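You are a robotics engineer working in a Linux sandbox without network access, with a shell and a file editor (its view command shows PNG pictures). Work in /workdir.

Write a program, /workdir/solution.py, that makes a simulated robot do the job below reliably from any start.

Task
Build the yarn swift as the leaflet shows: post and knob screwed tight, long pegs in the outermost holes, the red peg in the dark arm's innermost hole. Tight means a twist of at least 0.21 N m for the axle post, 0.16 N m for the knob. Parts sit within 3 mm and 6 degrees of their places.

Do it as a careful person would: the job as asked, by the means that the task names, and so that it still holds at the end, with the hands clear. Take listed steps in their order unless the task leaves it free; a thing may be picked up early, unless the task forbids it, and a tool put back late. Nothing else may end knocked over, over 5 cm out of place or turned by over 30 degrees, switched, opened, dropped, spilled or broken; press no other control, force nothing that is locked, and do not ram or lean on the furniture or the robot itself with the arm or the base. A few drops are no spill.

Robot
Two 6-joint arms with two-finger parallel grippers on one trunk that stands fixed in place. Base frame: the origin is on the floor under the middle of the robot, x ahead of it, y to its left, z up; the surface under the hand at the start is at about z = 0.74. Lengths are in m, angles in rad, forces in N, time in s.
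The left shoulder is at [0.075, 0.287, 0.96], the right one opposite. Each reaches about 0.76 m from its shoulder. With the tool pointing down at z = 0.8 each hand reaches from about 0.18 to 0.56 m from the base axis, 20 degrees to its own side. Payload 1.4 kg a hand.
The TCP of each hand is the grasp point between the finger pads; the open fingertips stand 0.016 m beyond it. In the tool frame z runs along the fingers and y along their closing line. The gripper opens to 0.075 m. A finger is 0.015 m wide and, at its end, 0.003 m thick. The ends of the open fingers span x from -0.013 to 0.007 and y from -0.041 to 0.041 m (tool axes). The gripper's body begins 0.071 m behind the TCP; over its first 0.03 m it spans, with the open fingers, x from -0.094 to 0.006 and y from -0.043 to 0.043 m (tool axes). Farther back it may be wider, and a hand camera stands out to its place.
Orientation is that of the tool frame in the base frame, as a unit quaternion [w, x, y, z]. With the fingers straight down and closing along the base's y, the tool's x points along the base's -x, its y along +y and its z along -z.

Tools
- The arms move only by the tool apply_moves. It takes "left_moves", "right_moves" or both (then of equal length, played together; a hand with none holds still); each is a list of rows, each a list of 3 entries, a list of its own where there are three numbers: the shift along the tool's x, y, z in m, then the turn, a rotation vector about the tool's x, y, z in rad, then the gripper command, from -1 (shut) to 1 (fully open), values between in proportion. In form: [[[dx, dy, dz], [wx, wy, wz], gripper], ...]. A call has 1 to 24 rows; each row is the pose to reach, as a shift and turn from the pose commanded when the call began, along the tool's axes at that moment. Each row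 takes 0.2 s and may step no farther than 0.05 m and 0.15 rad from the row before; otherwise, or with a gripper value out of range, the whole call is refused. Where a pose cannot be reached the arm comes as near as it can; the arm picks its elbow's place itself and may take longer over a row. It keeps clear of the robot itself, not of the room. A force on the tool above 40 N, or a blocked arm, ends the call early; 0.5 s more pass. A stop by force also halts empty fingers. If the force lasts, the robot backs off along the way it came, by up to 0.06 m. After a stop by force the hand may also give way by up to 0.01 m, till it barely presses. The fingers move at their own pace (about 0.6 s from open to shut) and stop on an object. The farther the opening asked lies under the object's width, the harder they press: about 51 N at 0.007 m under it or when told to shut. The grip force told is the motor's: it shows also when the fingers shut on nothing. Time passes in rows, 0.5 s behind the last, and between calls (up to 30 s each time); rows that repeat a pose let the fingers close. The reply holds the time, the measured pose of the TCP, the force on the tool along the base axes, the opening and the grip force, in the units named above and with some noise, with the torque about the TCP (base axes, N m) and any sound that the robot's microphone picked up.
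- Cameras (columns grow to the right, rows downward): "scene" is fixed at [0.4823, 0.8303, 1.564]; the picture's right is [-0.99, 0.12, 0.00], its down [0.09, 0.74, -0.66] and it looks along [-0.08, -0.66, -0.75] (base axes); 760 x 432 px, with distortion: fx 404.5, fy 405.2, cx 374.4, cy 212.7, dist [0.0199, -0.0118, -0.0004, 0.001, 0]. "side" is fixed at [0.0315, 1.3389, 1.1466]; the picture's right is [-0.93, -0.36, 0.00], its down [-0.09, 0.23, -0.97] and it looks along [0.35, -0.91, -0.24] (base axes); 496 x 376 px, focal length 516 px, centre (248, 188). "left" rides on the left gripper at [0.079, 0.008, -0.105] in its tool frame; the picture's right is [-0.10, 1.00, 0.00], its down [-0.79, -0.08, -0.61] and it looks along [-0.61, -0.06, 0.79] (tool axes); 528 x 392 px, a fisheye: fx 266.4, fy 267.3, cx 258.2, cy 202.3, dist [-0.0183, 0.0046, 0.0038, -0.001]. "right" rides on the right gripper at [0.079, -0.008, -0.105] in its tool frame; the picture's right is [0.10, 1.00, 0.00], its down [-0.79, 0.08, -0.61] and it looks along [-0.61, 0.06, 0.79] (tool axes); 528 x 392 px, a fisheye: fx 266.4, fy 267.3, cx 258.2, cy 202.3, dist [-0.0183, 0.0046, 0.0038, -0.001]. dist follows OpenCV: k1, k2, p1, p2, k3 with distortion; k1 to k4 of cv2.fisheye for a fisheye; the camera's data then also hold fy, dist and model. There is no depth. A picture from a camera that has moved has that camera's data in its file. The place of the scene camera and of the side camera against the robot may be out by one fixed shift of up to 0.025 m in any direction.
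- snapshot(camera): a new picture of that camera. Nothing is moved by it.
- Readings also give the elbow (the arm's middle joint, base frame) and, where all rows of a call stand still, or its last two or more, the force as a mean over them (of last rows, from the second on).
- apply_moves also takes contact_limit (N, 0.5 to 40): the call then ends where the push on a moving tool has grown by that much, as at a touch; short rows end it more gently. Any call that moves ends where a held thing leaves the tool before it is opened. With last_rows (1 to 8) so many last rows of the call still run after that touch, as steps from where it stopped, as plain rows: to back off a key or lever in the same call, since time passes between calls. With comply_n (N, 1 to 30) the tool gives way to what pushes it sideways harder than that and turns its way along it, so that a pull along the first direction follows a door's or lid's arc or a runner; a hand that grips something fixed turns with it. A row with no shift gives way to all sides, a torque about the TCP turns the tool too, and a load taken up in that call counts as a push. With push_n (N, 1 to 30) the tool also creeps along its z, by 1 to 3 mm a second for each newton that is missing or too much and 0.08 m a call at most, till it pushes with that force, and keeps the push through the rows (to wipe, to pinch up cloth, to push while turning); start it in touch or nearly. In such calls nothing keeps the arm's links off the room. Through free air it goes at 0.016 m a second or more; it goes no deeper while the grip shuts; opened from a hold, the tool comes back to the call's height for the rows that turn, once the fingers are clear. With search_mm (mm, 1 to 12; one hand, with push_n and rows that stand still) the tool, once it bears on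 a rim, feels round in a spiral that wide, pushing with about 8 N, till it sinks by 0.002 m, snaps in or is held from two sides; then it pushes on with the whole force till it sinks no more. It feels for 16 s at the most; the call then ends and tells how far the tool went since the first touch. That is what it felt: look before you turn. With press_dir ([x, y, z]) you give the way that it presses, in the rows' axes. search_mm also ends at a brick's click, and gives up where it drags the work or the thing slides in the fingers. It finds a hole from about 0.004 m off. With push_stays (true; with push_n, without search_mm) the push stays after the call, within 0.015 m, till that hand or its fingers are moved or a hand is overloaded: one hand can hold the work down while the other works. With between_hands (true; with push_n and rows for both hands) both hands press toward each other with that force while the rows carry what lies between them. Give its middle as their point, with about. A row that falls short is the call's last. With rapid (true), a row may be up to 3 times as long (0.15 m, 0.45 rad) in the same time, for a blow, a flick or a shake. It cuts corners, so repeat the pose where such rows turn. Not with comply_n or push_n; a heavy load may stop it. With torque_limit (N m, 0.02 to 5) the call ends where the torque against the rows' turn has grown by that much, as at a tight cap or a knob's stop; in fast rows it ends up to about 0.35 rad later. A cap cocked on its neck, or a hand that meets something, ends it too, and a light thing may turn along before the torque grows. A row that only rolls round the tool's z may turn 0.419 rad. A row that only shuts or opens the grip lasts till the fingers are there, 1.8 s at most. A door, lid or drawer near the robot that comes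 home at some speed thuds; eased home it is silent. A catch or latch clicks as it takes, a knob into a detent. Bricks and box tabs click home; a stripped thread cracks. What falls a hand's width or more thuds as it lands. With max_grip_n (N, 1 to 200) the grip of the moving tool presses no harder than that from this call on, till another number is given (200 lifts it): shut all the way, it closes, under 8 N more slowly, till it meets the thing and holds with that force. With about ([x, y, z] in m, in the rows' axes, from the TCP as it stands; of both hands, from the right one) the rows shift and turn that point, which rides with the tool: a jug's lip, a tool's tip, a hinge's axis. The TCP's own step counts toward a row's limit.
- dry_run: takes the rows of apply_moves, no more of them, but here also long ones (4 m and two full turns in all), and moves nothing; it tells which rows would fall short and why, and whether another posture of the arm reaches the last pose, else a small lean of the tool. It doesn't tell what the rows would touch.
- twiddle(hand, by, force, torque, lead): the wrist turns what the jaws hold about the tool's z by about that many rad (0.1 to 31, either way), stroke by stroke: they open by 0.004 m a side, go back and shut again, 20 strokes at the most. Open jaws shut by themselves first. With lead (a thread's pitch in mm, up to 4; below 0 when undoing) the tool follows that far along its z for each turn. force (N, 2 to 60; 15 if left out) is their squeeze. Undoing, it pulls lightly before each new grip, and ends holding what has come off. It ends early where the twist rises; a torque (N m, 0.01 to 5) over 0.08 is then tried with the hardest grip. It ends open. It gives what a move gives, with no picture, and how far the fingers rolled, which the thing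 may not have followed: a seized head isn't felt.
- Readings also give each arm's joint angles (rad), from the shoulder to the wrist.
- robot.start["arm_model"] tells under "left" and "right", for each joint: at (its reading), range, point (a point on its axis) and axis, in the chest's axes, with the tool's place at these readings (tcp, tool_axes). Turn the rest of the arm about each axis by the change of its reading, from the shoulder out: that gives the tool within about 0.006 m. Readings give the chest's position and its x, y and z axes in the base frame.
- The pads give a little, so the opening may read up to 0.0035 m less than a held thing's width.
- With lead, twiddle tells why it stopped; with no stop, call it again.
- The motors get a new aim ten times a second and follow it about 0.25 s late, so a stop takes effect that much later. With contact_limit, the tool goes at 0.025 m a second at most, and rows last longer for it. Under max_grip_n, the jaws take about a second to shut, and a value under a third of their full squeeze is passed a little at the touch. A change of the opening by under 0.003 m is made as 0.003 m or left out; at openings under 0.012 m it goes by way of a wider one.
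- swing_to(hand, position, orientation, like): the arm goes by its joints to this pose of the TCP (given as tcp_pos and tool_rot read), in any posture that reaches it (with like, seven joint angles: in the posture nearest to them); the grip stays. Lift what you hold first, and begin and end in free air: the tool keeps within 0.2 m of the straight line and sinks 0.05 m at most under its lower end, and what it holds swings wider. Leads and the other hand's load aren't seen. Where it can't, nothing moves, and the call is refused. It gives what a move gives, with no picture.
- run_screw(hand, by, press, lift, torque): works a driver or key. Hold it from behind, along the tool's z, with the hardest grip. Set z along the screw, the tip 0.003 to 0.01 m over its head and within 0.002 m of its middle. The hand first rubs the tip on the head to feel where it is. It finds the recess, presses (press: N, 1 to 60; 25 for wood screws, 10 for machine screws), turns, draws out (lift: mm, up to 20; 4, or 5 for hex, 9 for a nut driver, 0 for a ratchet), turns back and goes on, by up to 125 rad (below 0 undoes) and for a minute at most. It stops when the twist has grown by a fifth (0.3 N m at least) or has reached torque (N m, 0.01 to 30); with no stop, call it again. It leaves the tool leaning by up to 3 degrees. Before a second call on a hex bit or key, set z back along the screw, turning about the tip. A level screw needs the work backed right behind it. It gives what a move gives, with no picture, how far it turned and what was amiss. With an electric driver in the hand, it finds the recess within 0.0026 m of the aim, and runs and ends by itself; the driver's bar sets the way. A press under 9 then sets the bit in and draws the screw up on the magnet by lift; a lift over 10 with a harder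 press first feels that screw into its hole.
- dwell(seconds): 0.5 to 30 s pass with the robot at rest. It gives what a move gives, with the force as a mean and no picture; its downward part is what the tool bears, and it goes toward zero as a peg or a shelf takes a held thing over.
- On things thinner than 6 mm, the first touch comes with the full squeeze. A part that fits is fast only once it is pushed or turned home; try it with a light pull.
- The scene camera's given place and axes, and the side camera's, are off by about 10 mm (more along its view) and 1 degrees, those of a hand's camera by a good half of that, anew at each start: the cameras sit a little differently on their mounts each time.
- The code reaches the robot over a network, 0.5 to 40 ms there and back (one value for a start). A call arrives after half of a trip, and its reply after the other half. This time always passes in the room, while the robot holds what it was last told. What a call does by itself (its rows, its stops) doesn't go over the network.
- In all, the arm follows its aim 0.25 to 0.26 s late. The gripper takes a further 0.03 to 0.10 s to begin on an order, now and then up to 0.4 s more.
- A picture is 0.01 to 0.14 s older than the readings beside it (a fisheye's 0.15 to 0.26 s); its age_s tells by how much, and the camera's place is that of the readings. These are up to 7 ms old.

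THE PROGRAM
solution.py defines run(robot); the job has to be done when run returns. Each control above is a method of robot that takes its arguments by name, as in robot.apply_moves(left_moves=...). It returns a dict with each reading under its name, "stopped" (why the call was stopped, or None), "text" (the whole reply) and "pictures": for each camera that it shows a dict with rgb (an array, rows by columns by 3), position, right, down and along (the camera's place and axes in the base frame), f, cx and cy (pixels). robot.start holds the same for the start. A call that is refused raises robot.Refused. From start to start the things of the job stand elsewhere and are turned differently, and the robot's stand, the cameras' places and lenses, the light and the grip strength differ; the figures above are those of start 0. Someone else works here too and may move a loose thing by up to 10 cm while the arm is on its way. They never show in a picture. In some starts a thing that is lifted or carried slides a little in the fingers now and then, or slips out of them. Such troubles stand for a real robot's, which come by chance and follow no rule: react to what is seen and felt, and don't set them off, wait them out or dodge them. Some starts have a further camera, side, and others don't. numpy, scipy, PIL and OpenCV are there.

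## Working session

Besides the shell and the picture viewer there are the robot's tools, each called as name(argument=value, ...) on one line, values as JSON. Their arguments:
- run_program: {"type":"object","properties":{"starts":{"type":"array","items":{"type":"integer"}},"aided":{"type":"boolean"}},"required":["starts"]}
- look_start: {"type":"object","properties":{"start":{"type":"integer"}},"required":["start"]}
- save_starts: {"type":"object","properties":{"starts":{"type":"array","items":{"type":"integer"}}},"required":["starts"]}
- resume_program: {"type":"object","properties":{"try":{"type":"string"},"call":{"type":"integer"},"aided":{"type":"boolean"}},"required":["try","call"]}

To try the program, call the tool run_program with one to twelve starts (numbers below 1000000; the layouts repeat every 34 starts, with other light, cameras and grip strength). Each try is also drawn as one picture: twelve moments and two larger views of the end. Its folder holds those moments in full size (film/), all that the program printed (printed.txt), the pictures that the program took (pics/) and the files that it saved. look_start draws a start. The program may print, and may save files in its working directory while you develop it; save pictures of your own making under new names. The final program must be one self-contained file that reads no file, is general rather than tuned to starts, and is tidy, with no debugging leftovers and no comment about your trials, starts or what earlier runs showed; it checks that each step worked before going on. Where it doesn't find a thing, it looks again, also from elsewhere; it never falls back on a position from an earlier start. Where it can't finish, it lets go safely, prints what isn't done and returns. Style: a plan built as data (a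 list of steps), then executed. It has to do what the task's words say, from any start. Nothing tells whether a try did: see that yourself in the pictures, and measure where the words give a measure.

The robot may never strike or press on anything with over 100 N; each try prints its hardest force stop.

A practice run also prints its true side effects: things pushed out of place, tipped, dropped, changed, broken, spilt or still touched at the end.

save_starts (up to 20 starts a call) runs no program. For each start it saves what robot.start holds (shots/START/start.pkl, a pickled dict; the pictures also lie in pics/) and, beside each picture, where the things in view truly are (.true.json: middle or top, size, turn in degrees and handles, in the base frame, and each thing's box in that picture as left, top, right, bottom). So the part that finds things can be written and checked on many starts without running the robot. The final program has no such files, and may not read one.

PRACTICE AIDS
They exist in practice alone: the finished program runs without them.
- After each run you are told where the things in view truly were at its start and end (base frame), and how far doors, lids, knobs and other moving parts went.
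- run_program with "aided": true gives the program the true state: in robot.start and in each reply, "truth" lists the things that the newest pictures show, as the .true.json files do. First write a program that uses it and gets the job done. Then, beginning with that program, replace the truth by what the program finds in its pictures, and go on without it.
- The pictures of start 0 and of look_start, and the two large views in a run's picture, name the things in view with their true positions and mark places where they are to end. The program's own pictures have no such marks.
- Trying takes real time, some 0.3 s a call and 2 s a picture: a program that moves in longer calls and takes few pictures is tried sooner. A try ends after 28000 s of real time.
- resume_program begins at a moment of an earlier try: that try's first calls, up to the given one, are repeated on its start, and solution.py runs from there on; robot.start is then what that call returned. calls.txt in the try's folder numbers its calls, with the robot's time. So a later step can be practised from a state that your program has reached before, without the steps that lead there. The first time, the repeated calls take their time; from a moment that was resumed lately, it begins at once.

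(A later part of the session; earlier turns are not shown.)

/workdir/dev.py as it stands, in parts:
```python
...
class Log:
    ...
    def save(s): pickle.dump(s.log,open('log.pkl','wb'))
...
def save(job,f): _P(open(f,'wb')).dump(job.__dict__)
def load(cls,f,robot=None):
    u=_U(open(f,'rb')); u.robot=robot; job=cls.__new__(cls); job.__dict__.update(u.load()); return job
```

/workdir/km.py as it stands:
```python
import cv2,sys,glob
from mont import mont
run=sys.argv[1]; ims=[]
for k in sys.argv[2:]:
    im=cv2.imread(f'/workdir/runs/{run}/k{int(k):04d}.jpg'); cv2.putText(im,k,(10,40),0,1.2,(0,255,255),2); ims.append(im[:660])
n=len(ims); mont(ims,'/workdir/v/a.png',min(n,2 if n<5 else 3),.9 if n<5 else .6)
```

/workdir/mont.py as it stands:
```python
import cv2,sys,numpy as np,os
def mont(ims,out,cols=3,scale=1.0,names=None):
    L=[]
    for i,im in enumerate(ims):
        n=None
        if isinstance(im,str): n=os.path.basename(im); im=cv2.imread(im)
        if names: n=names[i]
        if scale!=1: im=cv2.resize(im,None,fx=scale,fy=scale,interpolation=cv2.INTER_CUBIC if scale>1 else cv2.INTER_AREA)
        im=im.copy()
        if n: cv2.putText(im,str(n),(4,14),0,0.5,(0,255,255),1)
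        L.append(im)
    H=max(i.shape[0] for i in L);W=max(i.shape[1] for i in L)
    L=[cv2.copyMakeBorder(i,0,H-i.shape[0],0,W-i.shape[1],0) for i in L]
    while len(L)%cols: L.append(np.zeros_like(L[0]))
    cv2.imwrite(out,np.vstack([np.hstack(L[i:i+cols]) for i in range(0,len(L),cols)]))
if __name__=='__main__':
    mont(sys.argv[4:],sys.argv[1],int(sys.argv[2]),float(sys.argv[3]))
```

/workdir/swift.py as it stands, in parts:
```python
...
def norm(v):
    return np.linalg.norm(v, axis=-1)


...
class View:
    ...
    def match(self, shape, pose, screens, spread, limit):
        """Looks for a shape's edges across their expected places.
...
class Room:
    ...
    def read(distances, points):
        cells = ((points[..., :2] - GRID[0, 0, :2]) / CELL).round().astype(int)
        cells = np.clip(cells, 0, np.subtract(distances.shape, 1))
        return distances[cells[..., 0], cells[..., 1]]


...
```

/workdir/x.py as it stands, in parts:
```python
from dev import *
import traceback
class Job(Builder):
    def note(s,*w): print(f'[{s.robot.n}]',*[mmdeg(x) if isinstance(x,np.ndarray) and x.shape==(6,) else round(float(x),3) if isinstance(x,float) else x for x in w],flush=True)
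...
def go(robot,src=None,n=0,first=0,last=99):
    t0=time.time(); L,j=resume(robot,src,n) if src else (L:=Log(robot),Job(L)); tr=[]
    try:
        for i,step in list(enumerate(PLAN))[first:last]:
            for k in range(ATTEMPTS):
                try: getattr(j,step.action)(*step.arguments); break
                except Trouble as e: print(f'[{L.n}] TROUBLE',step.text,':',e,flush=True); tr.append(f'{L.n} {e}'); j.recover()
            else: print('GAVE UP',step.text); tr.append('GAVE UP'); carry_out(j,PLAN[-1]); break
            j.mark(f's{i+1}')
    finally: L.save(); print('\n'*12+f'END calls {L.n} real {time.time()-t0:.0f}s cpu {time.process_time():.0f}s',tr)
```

```bash
cd /workdir && python3 - <<'E'
s=open('x.py').read()
s=s.replace("import traceback\n","import traceback,builtins\ndef print(*a,flush=True): builtins.print(*a,file=open('notes.txt','a'),flush=True)\n",1)
s=s.replace("""finally: L.save(); print('\\n'*12+f'END calls {L.n} real {time.time()-t0:.0f}s cpu {time.process_time():.0f}s',tr)""","""finally: L.save(); builtins.print(f'END calls {L.n} real {time.time()-t0:.0f}s cpu {time.process_time():.0f}s',[t[:44] for t in tr[:5]],len(tr),tr[-1:]==['GAVE UP'])""")
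open('x.py','w').write(s)
E
tail -2 x.py | cut -c1-200
cat > nt.sh <<'E'
#!/bin/bash
# nt.sh RUN from to [pattern to drop]
f=/workdir/runs/$1/notes.txt; [ -f $f ] || f=/workdir/runs/$1/printed.txt
awk -v a=$2 -v b=$3 '{ if (match($0,/^\[[0-9]+\]/)) n=substr($0,2,RLENGTH-2)+0; if (n>=a && n<=b && length($0)>0) print }' $f | grep -v -E "${4:-^$}" | cut -c1-170
E
chmod +x nt.sh; ./nt.sh 024_start2 215 300 'held|stroke' | head -30; echo; ./nt.sh 024_start9 40 260 'held|lower|stroke|twists' | head -40
```

```text
            j.mark(f's{i+1}')
    finally: L.save(); builtins.print(f'END calls {L.n} real {time.time()-t0:.0f}s cpu {time.process_time():.0f}s',[t[:44] for t in tr[:5]],len(tr),tr[-1:]==['GAVE UP'])
[280] twists [0.0, 0.0, 0.03, 0.08, 0.1, 0.09, 0.14, 0.13, 0.16, 0.19, 0.25, 0.3, 0.37, 0.39] [ 0.5 -1.1 24.7] [-2.6  0.4 -4.  -0.2  0.5  3.7]
[284] seat post [ 0.1 -0.1  0.  -0.  -0.2  0. ] True
MARK s6 call 284
[284] hop washer 1 left [-0.004  0.002  0.019] 2.618 [0.389 0.143 0.809]
[299] lower [ 0.8 -0.4 48.7  0.1 -0.2 -0. ] [0. 0. 0.]
[300] lower [ 1.6 -0.6 47.6 -0.  -0.4 -0.2] [0. 0. 0.]

[44] down [-1.1 -0.4  0.8  0.1  0.  -0.2] [-1.3  1.2 10.8]
[45] dragged [ 26.9 -46.   -0.2   7.2   4.1   0.2] [-4.5  7.1 13.2]
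[50] now [ 0.029 -0.013  0.   ]
MARK s3 call 50
[50] hop washer 1 left [-0.     0.     0.018] 3.142 [0.28 0.52 0.74]
[53] ASTRAY washer 1 [[ 0.   43.61]] [0.94 1.  ] [0.362 0.171 0.74 ]
[53]    -> None
[53] TROUBLE set out the base : the washer 1 has moved
[60] hop washer 1 left [-0.     0.     0.017] 3.142 [0.28 0.52 0.74]
[77] hop base left [-0.004 -0.     0.019] 3.142 [0.415 0.17  0.74 ]
[93] ASTRAY base [[  0.7  153.69]] [0.  0.8] [0.418 0.169 0.74 ]
[93]    -> [0.418 0.169 0.74 ]
MARK s4 call 93
[93] hop foot left [0.056 0.    0.019] 3.142 [0.418 0.169 0.74 ]
[109] ASTRAY base [[  0.28 197.35]] [0. 1.] [0.418 0.169 0.74 ]
[109]    -> [0.418 0.169 0.74 ]
[149] TROUBLE cross the foot over the base : the foot doesn't go in
[151] ASTRAY base [[  0.1  192.64]] [0. 1.] [0.413 0.173 0.74 ]
[151]    -> [0.409 0.174 0.74 ]
[165] ASTRAY base [[  0.26 207.85]] [0. 1.] [0.409 0.174 0.74 ]
[165]    -> [0.409 0.174 0.74 ]
[165] seat foot [ 1.  -1.2  1.2  0.1  0.4  0. ] True
MARK s5 call 165
[165] hop post left [-0.006 -0.     0.025] 1.309 [0.299 0.056 0.755]
[181] hop post right [-0.004 -0.     0.031] 2.356 [0.28 0.04 0.74]
[201] hop post left [-0.    -0.     0.033] 3.142 [0.409 0.174 0.764]
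```

```bash
cd /workdir && cat > tr.py <<'E'
import sys,pickle,numpy as np
run,name=sys.argv[1:3]; L=pickle.load(open(f'/workdir/runs/{run}/log.pkl','rb')); last={}
for i,(n,k,e) in enumerate(L):
    for t in e.get('truth') or []:
        if t['name']==name:
            c=np.array(t['centre']); 
            if not last or np.linalg.norm(c-last['c'])>float(sys.argv[3] if len(sys.argv)>3 else .004): print(i,n,c,t['yaw'],t.get('tilt')); last['c']=c
E
python3 tr.py 024_start2 'swift base'; echo; python3 tr.py 024_start9 'swift base'; echo;  ./nt.sh 024_start2 284 325 'held' | head -20; ./nt.sh 024_start9 109 150 'held' | head -12; python3 km.py 024_start16 480 483 488 504
```

```text
0 start [0.468 0.167 0.758] 12.0 0
79 apply_moves [0.465 0.167 0.784] 11.0 1
81 apply_moves [0.404 0.152 0.791] 31.0 1
83 apply_moves [0.404 0.149 0.768] 31.0 0
84 apply_moves [0.405 0.148 0.758] 31.0 0
236 apply_moves [0.401 0.149 0.758] 31.0 0
307 apply_moves [0.408 0.15  0.758] 31.0 0
310 apply_moves [0.415 0.15  0.758] 32.0 0
314 apply_moves [0.422 0.149 0.758] 32.0 0
316 apply_moves [0.43  0.15  0.758] 31.0 0
319 apply_moves [0.437 0.149 0.758] 31.0 0
320 apply_moves [0.442 0.149 0.758] 31.0 0
322 apply_moves [0.447 0.149 0.758] 31.0 0
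323 apply_moves [0.454 0.148 0.758] 31.0 0
326 apply_moves [0.463 0.148 0.758] 30.0 0
329 apply_moves [0.472 0.147 0.758] 30.0 0
331 apply_moves [0.476 0.148 0.758] 30.0 0
332 apply_moves [0.482 0.147 0.758] 30.0 0
335 apply_moves [0.49  0.146 0.758] 30.0 0
338 apply_moves [0.5   0.147 0.758] 29.0 0
341 apply_moves [0.506 0.147 0.758] 29.0 0

0 start [0.484 0.266 0.758] -120.0 0
85 apply_moves [0.479 0.266 0.785] -120.0 1
87 apply_moves [0.404 0.179 0.788] -179.0 2
89 apply_moves [0.405 0.178 0.766] -179.0 2
90 apply_moves [0.409 0.177 0.758] -179.0 0
130 apply_moves [0.405 0.178 0.758] -179.0 0
142 apply_moves [0.401 0.179 0.758] -179.0 0
713 apply_moves [0.401 0.183 0.758] -178.0 0
771 apply_moves [0.4   0.187 0.758] -178.0 0
789 apply_moves [0.388 0.22  0.78 ] -176.0 10
792 apply_moves [0.375 0.268 0.758] -177.0 0
797 apply_moves [0.371 0.278 0.76 ] -177.0 1
800 apply_moves [0.344 0.179 0.783] -159.0 12
802 apply_moves [0.343 0.222 0.794] 171.0 18
804 apply_moves [0.371 0.34  0.809] -153.0 20
805 apply_moves [0.368 0.342 0.806] -154.0 19
809 apply_moves [0.437 0.206 0.796] -129.0 15
810 apply_moves [0.415 0.102 0.796] -102.0 19
812 apply_moves [0.408 0.236 0.791] -121.0 13
813 apply_moves [0.39  0.35  0.786] -124.0 13
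816 apply_moves [0.391 0.354 0.785] -125.0 13
817 apply_moves [0.556 0.073 0.783] -105.0 9
819 apply_moves [0.552 0.165 0.776] -133.0 8
821 apply_moves [0.511 0.236 0.758] -138.0 0

[284] seat post [ 0.1 -0.1  0.  -0.  -0.2  0. ] True
MARK s6 call 284
[284] hop washer 1 left [-0.004  0.002  0.019] 2.618 [0.389 0.143 0.809]
[299] lower [ 0.8 -0.4 48.7  0.1 -0.2 -0. ] [0. 0. 0.]
[300] lower [ 1.6 -0.6 47.6 -0.  -0.4 -0.2] [0. 0. 0.]
[301] ASTRAY washer 1 [[ 0.29 29.77]] [0.01 0.88] [0.391 0.142 0.857]
[301]    -> [0.384 0.142 0.863]
[303] lower [-3.6  0.4 52.1  0.5  0.5 -0. ] [0. 0. 0.]
[304] ASTRAY washer 1 [[ 0.25 26.76]] [0.01 0.75] [0.386 0.143 0.861]
[304]    -> [0.383 0.143 0.863]
[306] lower [-4.5  1.6 45.4  0.   1.4 -0.2] [0. 0. 0.]
[307] lower [ 0.6  0.3 37.3  0.1  0.3  0.1] [0. 0. 0.]
[308] lower [ 3.3 -0.2 35.8  0.1 -0.6  0. ] [0. 0. 0.]
[309] ASTRAY dark arm [[  0.95 151.64]] [0.   0.76] [0.449 0.304 0.74 ]
[309]    -> [0.449 0.304 0.74 ]
[309] ASTRAY base [[ 0.   78.52]] [0.   0.63] [0.39  0.143 0.74 ]
[309]    -> [0.402 0.143 0.74 ]
[311] lower [-4.9 -1.2 25.9  0.4  0.8 -0.4] [0.001 0.    0.   ]
[312] lower [-4.3 -1.1 16.1  0.3  0.7 -0.6] [0.001 0.    0.   ]
[313] lower [-3.5 -1.2  8.7  0.2  0.5 -0.4] [0.001 0.    0.   ]
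[109] ASTRAY base [[  0.28 197.35]] [0. 1.] [0.418 0.169 0.74 ]
[109]    -> [0.418 0.169 0.74 ]
[110] lower [ 1.4 -1.1 20.3 -0.5 -0.4 -0.1] [0. 0. 0.]
[111] lower [ 1.2 -0.7 10.3 -0.5 -0.4 -0.1] [0. 0. 0.]
[112] lower [ 1.6 -1.   1.9 -0.5 -0.6 -0.1] [0. 0. 0.]
[113] lower [ 1.5 -1.1  1.4 -0.5 -0.6 -0.1] [0. 0. 0.]
[116] lower [-0.2 -0.6  1.4 -0.5 -0.4 -0.1] [0. 0. 0.]
[119] lower [ 0.4 -0.8  1.8 -0.5 -0.2 -0.1] [0. 0. 0.]
[122] lower [ 0.6 -0.7  1.6 -0.6 -0.1 -0.2] [0.001 0.    0.   ]
[125] lower [-0.4 -0.3  1.4 -0.5 -0.1 -0.1] [-0.001  0.001  0.   ]
[128] lower [ 0.2 -0.9  1.5 -0.5 -0.2 -0.2] [ 0.    -0.001  0.   ]
[131] lower [ 0.6 -0.1  1.4 -0.4 -0.3 -0.2] [0.001 0.001 0.   ]
```

View /workdir/v/a.png

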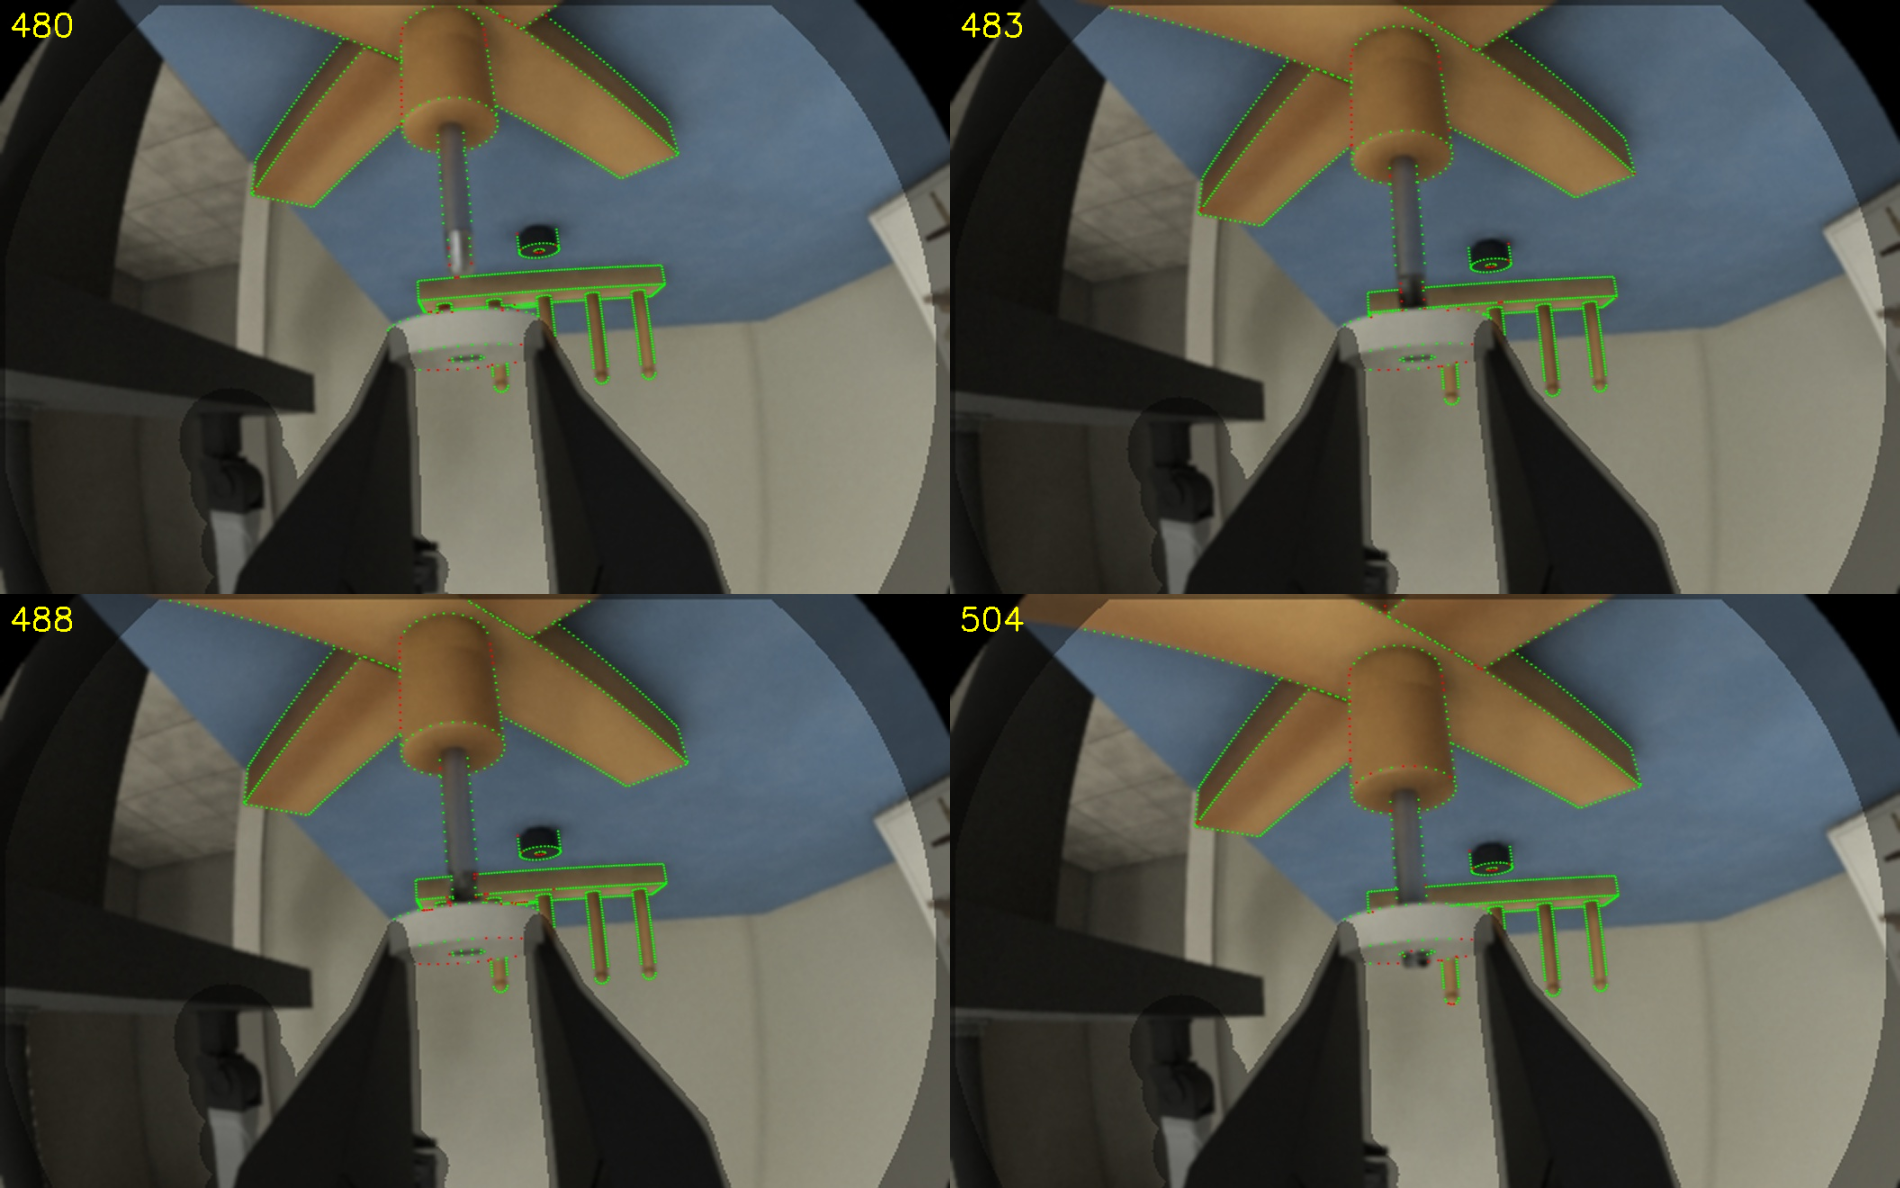

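```bash
cd /workdir && grep -l "search_mm" *.py exp/* old/* 2>/dev/null; grep -h "search_mm" e*.py exp/*.py old/*.py 2>/dev/null | cut -c1-200 | head -5; ./nt.sh 024_start9 700 792 '\->' | cut -c1-110 | (head -16; echo ...; tail -14); python3 tr.py 024_start9 'swift base' 0.002 | head -0; ./nt.sh 024_start27 700 735 '\->|held' | cut -c1-130
```

```text
[700] ASTRAY dark arm [[  0.24 115.99]] [0.   0.54] [0.41  0.175 0.818]
[700]   held long peg 1 [ 0.3 -0.4 -0.   0.4  0.6 -0. ] [ 0.63 32.99]
[704] press 13 [-14.7  -8.1  -7.1  -2.    3.3   0.5] [-1.   0.5  3.6]
[707] ASTRAY dark arm [[  0.24 115.  ]] [0.   0.57] [0.41  0.175 0.817]
[707]   held long peg 1 [ 0.2 -0.5 -0.7  0.3  0.3  0. ] [ 0.73 35.34]
[711] press 14 [-13.8 -10.2  -6.1  -2.3   3.2   0.4] [-0.1  0.2  4.7]
[714] ASTRAY dark arm [[  0.35 111.82]] [0.   0.54] [0.41  0.176 0.817]
[714]   held long peg 1 [ 0.2 -0.1 -0.6  0.2 -0.2  0. ] [ 0.77 35.25]
[718] press 15 [-15.2 -11.1  -4.9  -2.7   3.2   0.4] [ 0.2 -0.1  4.6]
[719] press 15 [-13.3 -10.9  -9.   -2.6   2.5   0.4] [ 1.3  0.5 17.6]
[722] ASTRAY dark arm [[  0.52 111.94]] [0.   0.52] [0.41  0.177 0.817]
[722]   held long peg 1 [ 0.5  0.1 -0.3 -0.1  0.3  0. ] [ 0.77 35.41]
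[726] press 16 [-13.7 -11.5  -4.2  -2.4   2.9   0.5] [0.2 0.9 4.9]
[727] press 16 [-12.8 -11.   -7.8  -2.2   2.4   0.5] [ 1.9  0.5 18.6]
[730] ASTRAY dark arm [[  0.51 111.62]] [0.   0.52] [0.41  0.178 0.817]
[730]   held long peg 1 [ 0.4 -0.  -0.5  0.  -0.1  0. ] [ 0.75 35.41]
...
[702] press 16 [  9.1 -11.4 -11.6  -3.4  -1.6   0.5] [0.1 1.1 7.6]
[705] ASTRAY dark arm [[  0.11 165.85]] [0.   0.95] [0.377 0.17  0.817]
[709] press 16 [  8.9 -10.7 -12.3  -3.   -1.7   0.4] [0.9 1.3 9. ]
[712] ASTRAY dark arm [[  0.26 165.29]] [0.07 0.98] [0.378 0.17  0.817]
[712] ASTRAY base [[ 0.3  70.17]] [0.01 1.  ] [0.377 0.171 0.74 ]
[716] press 16 [ 11.6 -11.2 -12.5  -3.   -1.8   0.7] [-1.1  0.3  7.9]
[719] ASTRAY dark arm [[  0.1  164.79]] [0.02 0.97] [0.374 0.171 0.817]
[719] ASTRAY base [[ 0.29 80.14]] [0. 1.] [0.373 0.172 0.74 ]
[723] press 16 [  8.6  -8.7 -14.4  -2.9  -1.5   0.9] [-0.4 -0.9  8.4]
[726] ASTRAY dark arm [[  0.23 163.52]] [0.   0.95] [0.374 0.172 0.817]
[726] ASTRAY base [[ 0.22 85.54]] [0. 1.] [0.373 0.173 0.74 ]
[728] STOP None ['right hand out of reach, approached as far as the arm can: row 2 (row 2: joint 4 at its end (1 is at the shoulde
[728] TROUBLE press long peg 3 into an outermost hole : the right arm was stopped on its way
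[730] STOP None ['right hand out of reach, approached as far as the arm can: row 2 (row 2: joint 4 at its end (1 is at the shoulde
[730] holes [np.float64(-0.6), np.float64(-0.5), np.float64(-0.4), np.float64(-0.3)]
[732] ASTRAY dark arm [[  0.08 129.18]] [0.28 0.5 ] [0.371 0.176 0.817]
[732] ASTRAY base [[ 0.04 92.13]] [0.25 0.77] [0.371 0.177 0.74 ]Exception ignored on flushing sys.stdout:
BrokenPipeError: [Errno 32] Broken pipe
```

```bash
cd /workdir && ./nt.sh 024_start9 500 690 '\->|held|lower|ASTRAY' | grep -v stroke | cut -c1-150 | head -14;  ./nt.sh 024_start9 500 690 '\->|held|lower|ASTRAY' | grep stroke | tail -3 | cut -c1-150; ./nt.sh 024_start27 640 700 '\->|held' | cut -c1-120 | head -14; python3 - <<'E'
import cv2
from mont import mont
ims=[cv2.imread(f'runs/024_start{s}/k{k:04d}.jpg')[:660] for s,k in ((9,700),(9,707),(27,705),(27,712))]
mont(ims,'v/a.png',2,.75)
E
```

```text
[506] hop knob left [0.003 0.001 0.017] 3.142 [0.409 0.174 0.846]
[653] twists [0.0, 0.0, 0.09, 0.12, 0.12, 0.11, 0.11, 0.08, 0.16, 0.17, 0.06, 0.09, 0.07, 0.06, 0.1, 0.06, 0.05, 0.09, 0.07, 0.02, 0.09, 0.08, 0.06, 0
[657] seat knob [ 0.6 -0.5  0.   0.3  0.2 -0. ] True
MARK s11 call 657
[657] holes [np.float64(-0.3), np.float64(-0.2), np.float64(-0.2), np.float64(-0.1)]
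[657] rotor 10.115
[657] sweep 10.115 left dark arm [-0.113  0.     0.019] 1.541
[668] rotor -1.777
[668] hop long peg 1 left [-0.     0.     0.087] 3.142 [0.399 0.364 0.824]
[686] press 11 [-6.3 -3.   0.7 -0.8  1.6 -0. ] [-0.5  0.2  7. ]
[687] press 11 [-5.6 -2.1 -3.  -0.7  1.3  0.1] [ 0.3  0.8 10.8]
[688] press 11 [-5.7 -2.2 -6.  -0.7  1.2  0.1] [ 1.1 -0.5 10.1]
[689] press 11 [-5.7 -2.9 -8.  -0.8  1.1  0.1] [-0.1 -0.1 10.3]
[578] stroke 3.914 [-0.11  0.46  0.06] [ 1.1 -0.1 17. ] [-1.3 -0.6 -2.8 -0.3  0.5 -0. ] 0.016
[588] stroke 3.914 [-0.12  0.34  0.06] [ 1.5 -0.8 17.5] [-1.  -0.2 -3.2 -0.4  0.3 -0. ] 0.017
[597] stroke 0.605 [ 0.17  0.01 -0.06] [ 0.1 -0.3 -0.3] [ 0.5  0.6 -0.3  0.  -0.2 -0. ] 0.015
[650] ASTRAY dark arm [[  0.26 173.84]] [0. 1.] [0.379 0.172 0.817]
[653] ASTRAY dark arm [[  0.22 164.3 ]] [0.   0.95] [0.379 0.172 0.817]
[656] press 11 [-2.9 -0.9 14.3 -0.1  0.6  0.4] [-0.1 -0.2 10.8]
[657] press 11 [-2.6 -0.7 14.  -0.1  0.5  0.4] [ 0.3  0.  12.4]
[664] press 12 [-2.7 -1.2 12.6 -0.1  0.6  0.3] [ 0.7  0.3 11.1]
[665] press 12 [-2.5 -0.7 12.1  0.   0.5  0.3] [-0.3  0.2 14.2]
[672] press 13 [ 0.4 -4.9  2.4 -1.1 -0.1  0.3] [-0.3  0.7  9.6]
[673] press 13 [ 0.8 -4.5 -4.3 -1.  -0.1  0.2] [ 0.4  0.5 10.3]
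[674] press 13 [ 1.3 -3.2 -7.  -0.7 -0.4  0.3] [ 1.5  0.1 14.1]
[677] ASTRAY base [[ 0.15 58.52]] [0. 1.] [0.379 0.172 0.74 ]
[681] press 14 [  8.  -12.4  -8.3  -3.1  -1.3   0.1] [0.7 0.4 7.9]
[684] ASTRAY holder [[ 0.13 53.34]] [0.   0.36] [ 0.368 -0.077  0.74 ]
[684] ASTRAY base [[ 0.27 59.83]] [0. 1.] [0.379 0.172 0.74 ]
[688] press 15 [ 10.1 -11.6 -11.2  -3.2  -2.    0.2] [1.  0.5 8. ]
```

View /workdir/v/a.png

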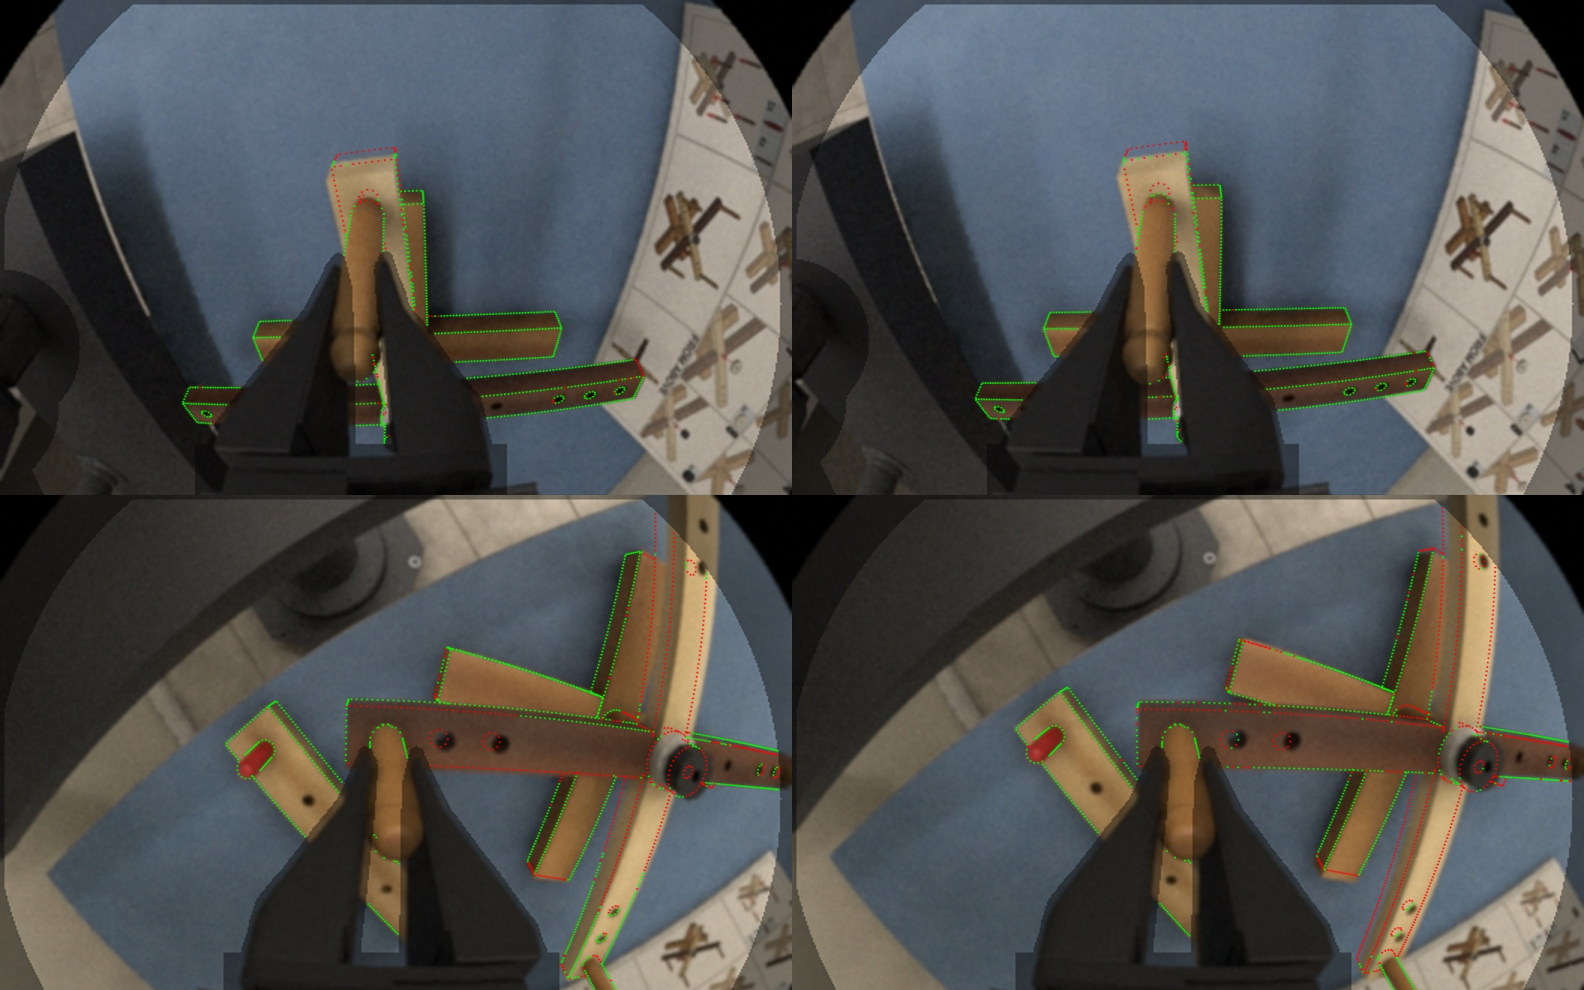

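```bash
cd /workdir && python3 - <<'E'
import re,pickle,numpy as np
for s in (9,1,3,8,27):
    T=open(f'runs/024_start{s}/printed.txt').read().split('\n'); L=pickle.load(open(f'runs/024_start{s}/log.pkl','rb'))
    i=max(i for i,l in enumerate(T) if 'hop knob' in l); j=min(i for i,l in enumerate(T) if 'seat knob' in l)
    out=[]
    for l in T[i:j]:
        if 'stroke' in l:
            n=int(l[1:l.index(']')]); w=l.split(); kz=[t['centre'][2] for t in L[n][2].get('truth') or [] if t['name']=='knob']
            out.append(f"{n}:{float(w[2]):.1f}/h{float(w[-1])*1e3:.0f}/z{kz[0]*1e3-856 if kz else -9:.0f}")
        if 'twists' in l and s==9: print(l[:900])
    print(s,' '.join(out))
L=pickle.load(open('runs/024_start9/log.pkl','rb'))
for n in range(594,600): print(n,L[n][0],{k:v for k,v in L[n][1].items() if 'moves' not in k},L[n][2].get('stopped'),L[n][2].get('left_tcp_pos'),L[n][2].get('left_moment'),L[n][2].get('left_contact_force'),L[n][2].get('left_finger_gap'))
E
```

```text
[653] twists [0.0, 0.0, 0.09, 0.12, 0.12, 0.11, 0.11, 0.08, 0.16, 0.17, 0.06, 0.09, 0.07, 0.06, 0.1, 0.06, 0.05, 0.09, 0.07, 0.02, 0.09, 0.08, 0.06, 0.12, 0.05, 0.09, 0.04, 0.09, 0.05, 0.06, 0.05, 0.09, 0.1, 0.09, 0.09, 0.09, 0.11, 0.12, 0.13, 0.1, 0.14, 0.11, 0.15, 0.15, 0.14, 0.13, 0.14, 0.18, 0.22, 0.21, 0.15, 0.16, 0.2, 0.2, 0.23, 0.23, 0.37, 0.27] [ 1.3 -0.5 24.6] [ 1.6 -1.8 -4.1 -0.6  0.   2.9]
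9 528:3.9/h25/z7 538:3.9/h22/z6 548:3.9/h20/z5 558:3.9/h19/z4 568:3.9/h18/z4 578:3.9/h16/z3 588:3.9/h17/z2 597:0.6/h15/z2
1 386:3.9/h24/z7 396:3.9/h31/z6 406:3.9/h30/z5 416:3.9/h30/z4 426:3.9/h30/z4 436:3.9/h28/z3 446:3.9/h27/z2 456:3.9/h26/z1 466:3.9/h25/z0 475:2.2/h25/z0
3 359:3.9/h26/z7 369:3.9/h30/z6 379:3.9/h29/z5 389:3.9/h28/z4 399:3.9/h26/z4 409:3.9/h27/z3 419:3.9/h25/z2 429:3.9/h24/z1 439:3.9/h24/z0 448:2.2/h22/z0
8 343:3.9/h24/z7 353:3.9/h27/z6 363:3.9/h27/z5 373:3.9/h26/z4 383:3.9/h25/z4 393:3.9/h24/z3 403:3.9/h23/z2 413:3.9/h22/z1 423:3.9/h22/z0 432:2.3/h22/z0
27 468:3.9/h23/z7 478:3.9/h29/z6 488:3.9/h28/z5 498:3.9/h28/z4 508:3.9/h28/z4 518:3.9/h26/z3 528:3.9/h26/z2 538:3.9/h24/z1 548:3.9/h24/z0 557:2.2/h23/z0
594 apply_moves {} None [0.3987, 0.1802, 0.8609] [0.0, 0.02, 0.01] [0.6, 0.4, 0.4] 0.0536
595 apply_moves {} None [0.3986, 0.1808, 0.8604] [0.09, 0.13, 0.09] [0.6, -0.5, 0.4] 0.0308
596 apply_moves {} None [0.3981, 0.1808, 0.8579] [0.22, 0.34, 0.02] [-0.1, -1.0, 16.6] 0.0308
597 apply_moves {'torque_limit': 0.12} stopped in row 7 (left hand): the torque grew by the amount asked; the commanded pose is now the measured one [0.3991, 0.181, 0.8595] [0.17, 0.01, -0.06] [0.1, -0.3, -0.3] 0.0308
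598 apply_moves {} None [0.3978, 0.1826, 0.8555] [0.1, -0.04, 0.09] [-0.3, -0.7, 25.2] 0.0308
599 apply_moves {} None [0.3979, 0.1815, 0.8555] [0.26, 0.05, 0.12] [-0.4, -0.2, 24.9] 0.0308
```

```bash
cd /workdir && for s in 16 27 9 14 6; do echo == $s; ./nt.sh 024_start$s 20 125 'held|lower|->|ASTRAY|MARK|hop|down|seat|stroke' | cut -c1-125 | head -9; done; python3 - <<'E'
import pickle,numpy as np
L=pickle.load(open('runs/024_start6/log.pkl','rb'))
for i,(n,k,e) in enumerate(L):
    if 'passed its limit' in str(e.get('stopped')): print(i,e['stopped'][:18],'bend',round(e['right_joint angles'][3]-.24,2),e['right_tcp_pos'],e['right_contact_force'])
for s in (1,3,8):
    L=pickle.load(open(f'runs/024_start{s}/log.pkl','rb')); o=[]
    for i,(n,k,e) in enumerate(L):
        if i>480 and n=='snapshot':
            d={t['name']:t for t in e.get('truth') or []}
            if 'dark arm' in d and 'light arm' in d: o.append('%d/%d'%tuple(round((d[a]['foot_top_z'][1]-d[a]['foot_top_z'][0]-.02)*1e3/2) for a in('dark arm','light arm')))
    print(s,' '.join(o))
E
```

```text
== 16
[30] drag washer 1 right [-0.011 -0.004  0.019] 2.164 [-0.078  0.045  0.   ]
[37] dragged [-70.6  29.   -5.1  -0.7   0.3  -2.5] [5.5 0.7 6.1]
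[41] now [-0.078  0.023  0.   ]
[44] TROUBLE set out the base : the foot has moved
== 27
[28] drag foot left [-0.082 -0.005  0.039] 2.705 [-0.039  0.022  0.   ]
[34] dragged [-31.5  11.8  -2.9  -0.8  -1.8  -0.3] [ 3.4 -0.9  5.6]
[38] now [0.001 0.008 0.   ]
[46] TROUBLE set out the base : the left arm was stopped on its way
[52] drag post left [-0.031  0.     0.029] 3.142 [-0.    -0.045  0.   ]
[58] dragged [ -5.1 -44.1 -13.3  -0.3   0.6  -0.6] [ 0.1 -0.5  0. ]
[62] now [-0.  0. -0.]
[62] drag post left [-0.031  0.     0.029] 3.142 [-0.    -0.045  0.   ]
[68] dragged [ -2.4 -45.9 -12.9  -0.5   0.1  -0.3] [2.  0.1 0.3]
== 9
[29] drag dark arm left [-0.079  0.     0.036] 3.142 [0.045 0.    0.   ]
[35] dragged [18.7 -5.8 -0.9 -1.1  5.5 -0.8] [-6.5 -1.2  8.3]
[39] now [ 0.009 -0.003 -0.   ]
[39] drag foot left [0.126 0.003 0.04 ] 2.705 [ 0.045 -0.078  0.   ]
[45] dragged [ 26.9 -46.   -0.2   7.2   4.1   0.2] [-4.5  7.1 13.2]
[50] now [ 0.029 -0.013  0.   ]
[53] TROUBLE set out the base : the washer 1 has moved
== 14
[30] drag foot left [0.126 0.003 0.04 ] 2.705 [ 0.078 -0.045  0.   ]
[36] dragged [ 49.6 -31.9 -24.1   3.8   6.1  -0.1] [-3.7  3.3  6.6]
[41] now [0.015 0.003 0.   ]
[41] drag foot right [0.03  0.001 0.04 ] 3.142 [ 0.078 -0.045  0.   ]
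[47] dragged [ 58.7 -51.3 -20.1  -1.4   4.6  -0.1] [-2.  -2.1  0.9]
[51] now [ 0.004 -0.005  0.   ]
[51] drag foot right [0.03  0.001 0.04 ] 3.142 [ 0.078 -0.045  0.   ]
[57] dragged [ 56.3 -53.1 -23.4  -1.8   5.1  -0.2] [-0.6 -0.1  2. ]
[61] now [ 0.003 -0.004  0.   ]
== 6
[29] drag post right [-0.024  0.001  0.034] 2.059 [-0.078 -0.045  0.   ]
[36] STOP stopped in row 10 (right hand): the force on the tool passed its limit at 40 N (the readings are from after the sto
[36] dragged [-28.2  -6.7  -4.    0.3   0.3   0.9] [-2.7 -1.3  0. ]
[40] now [-0.     0.002  0.   ]
[40] drag post right [-0.024  0.001  0.034] 2.059 [-0.078 -0.045  0.   ]
[47] dragged [-93.  -40.9 -30.   -1.3   4.7   0.9] [3.7 3.3 2.7]
[51] now [-0.083  0.098  0.   ]
[51] drag post right [-0.023  0.002  0.018] 1.955 [-0.078  0.045  0.   ]
[58] dragged [-78.1  24.7 -29.   -2.1   4.1  -2.4] [ 3.3 -0.8  5.8]
36 stopped in row 10  bend 0.8 [0.7464, -0.1325, 0.794] [-2.7, -1.3, 0.0]
68 stopped in row 8 ( bend 0.22 [0.7463, -0.0805, 0.7973] [4.8, 1.1, -1.6]
94 stopped in row 10  bend 0.76 [0.7365, -0.1055, 0.7906] [1.2, 0.7, -1.8]
118 stopped in row 3 ( bend 0.23 [0.7646, -0.0973, 0.824] [6.1, 1.4, -2.3]
238 stopped in row 6 ( bend 0.13 [0.7821, -0.1448, 0.805] [4.8, 0.9, -2.9]
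257 stopped in row 7 ( bend 0.25 [0.793, -0.1353, 0.8051] [0.5, -0.2, -3.3]
1 0/0 0/0 0/0 0/0 0/0 0/0 0/0 0/0 0/0 0/0 0/0 0/0 0/0 0/0 0/0 0/0 0/0 0/0 0/0 0/0 0/0 0/0 0/0 0/0 0/0 0/0 0/0 0/0 0/0 0/0 0/0 0/0 0/0 0/0 0/0 0/0 0/0 0/0 0/0 0/0 0/0 0/0 0/0 0/0 0/0 0/0 0/0
3 0/0 0/0 0/0 0/0 0/0 0/0 0/0 0/0 0/0 0/0 0/0 0/0 0/0 0/0 0/0 0/0 0/0 0/0 0/0 0/0 8/4 0/0 0/0 0/0 0/0 0/0 0/0 0/0 0/0 0/0 0/0 0/0 0/0 0/0 0/0 0/0 0/0 0/0 0/0 0/0 0/0 0/0 0/0 0/0
8 0/0 0/0 0/0 0/0 0/0 0/0 0/0 0/0 0/0 0/0 0/0 0/0 0/0 0/0 0/0 0/0 0/0 0/0 0/0 0/0 0/0 0/0 0/0 0/0 0/0 0/0 0/0 0/0 0/0 0/0 6/1 0/0 0/0 0/0 0/0 0/0 0/0 0/0 0/0 0/0 0/0 0/0 9/2 9/1 9/2 0/0 0/0 0/0 0/0
```

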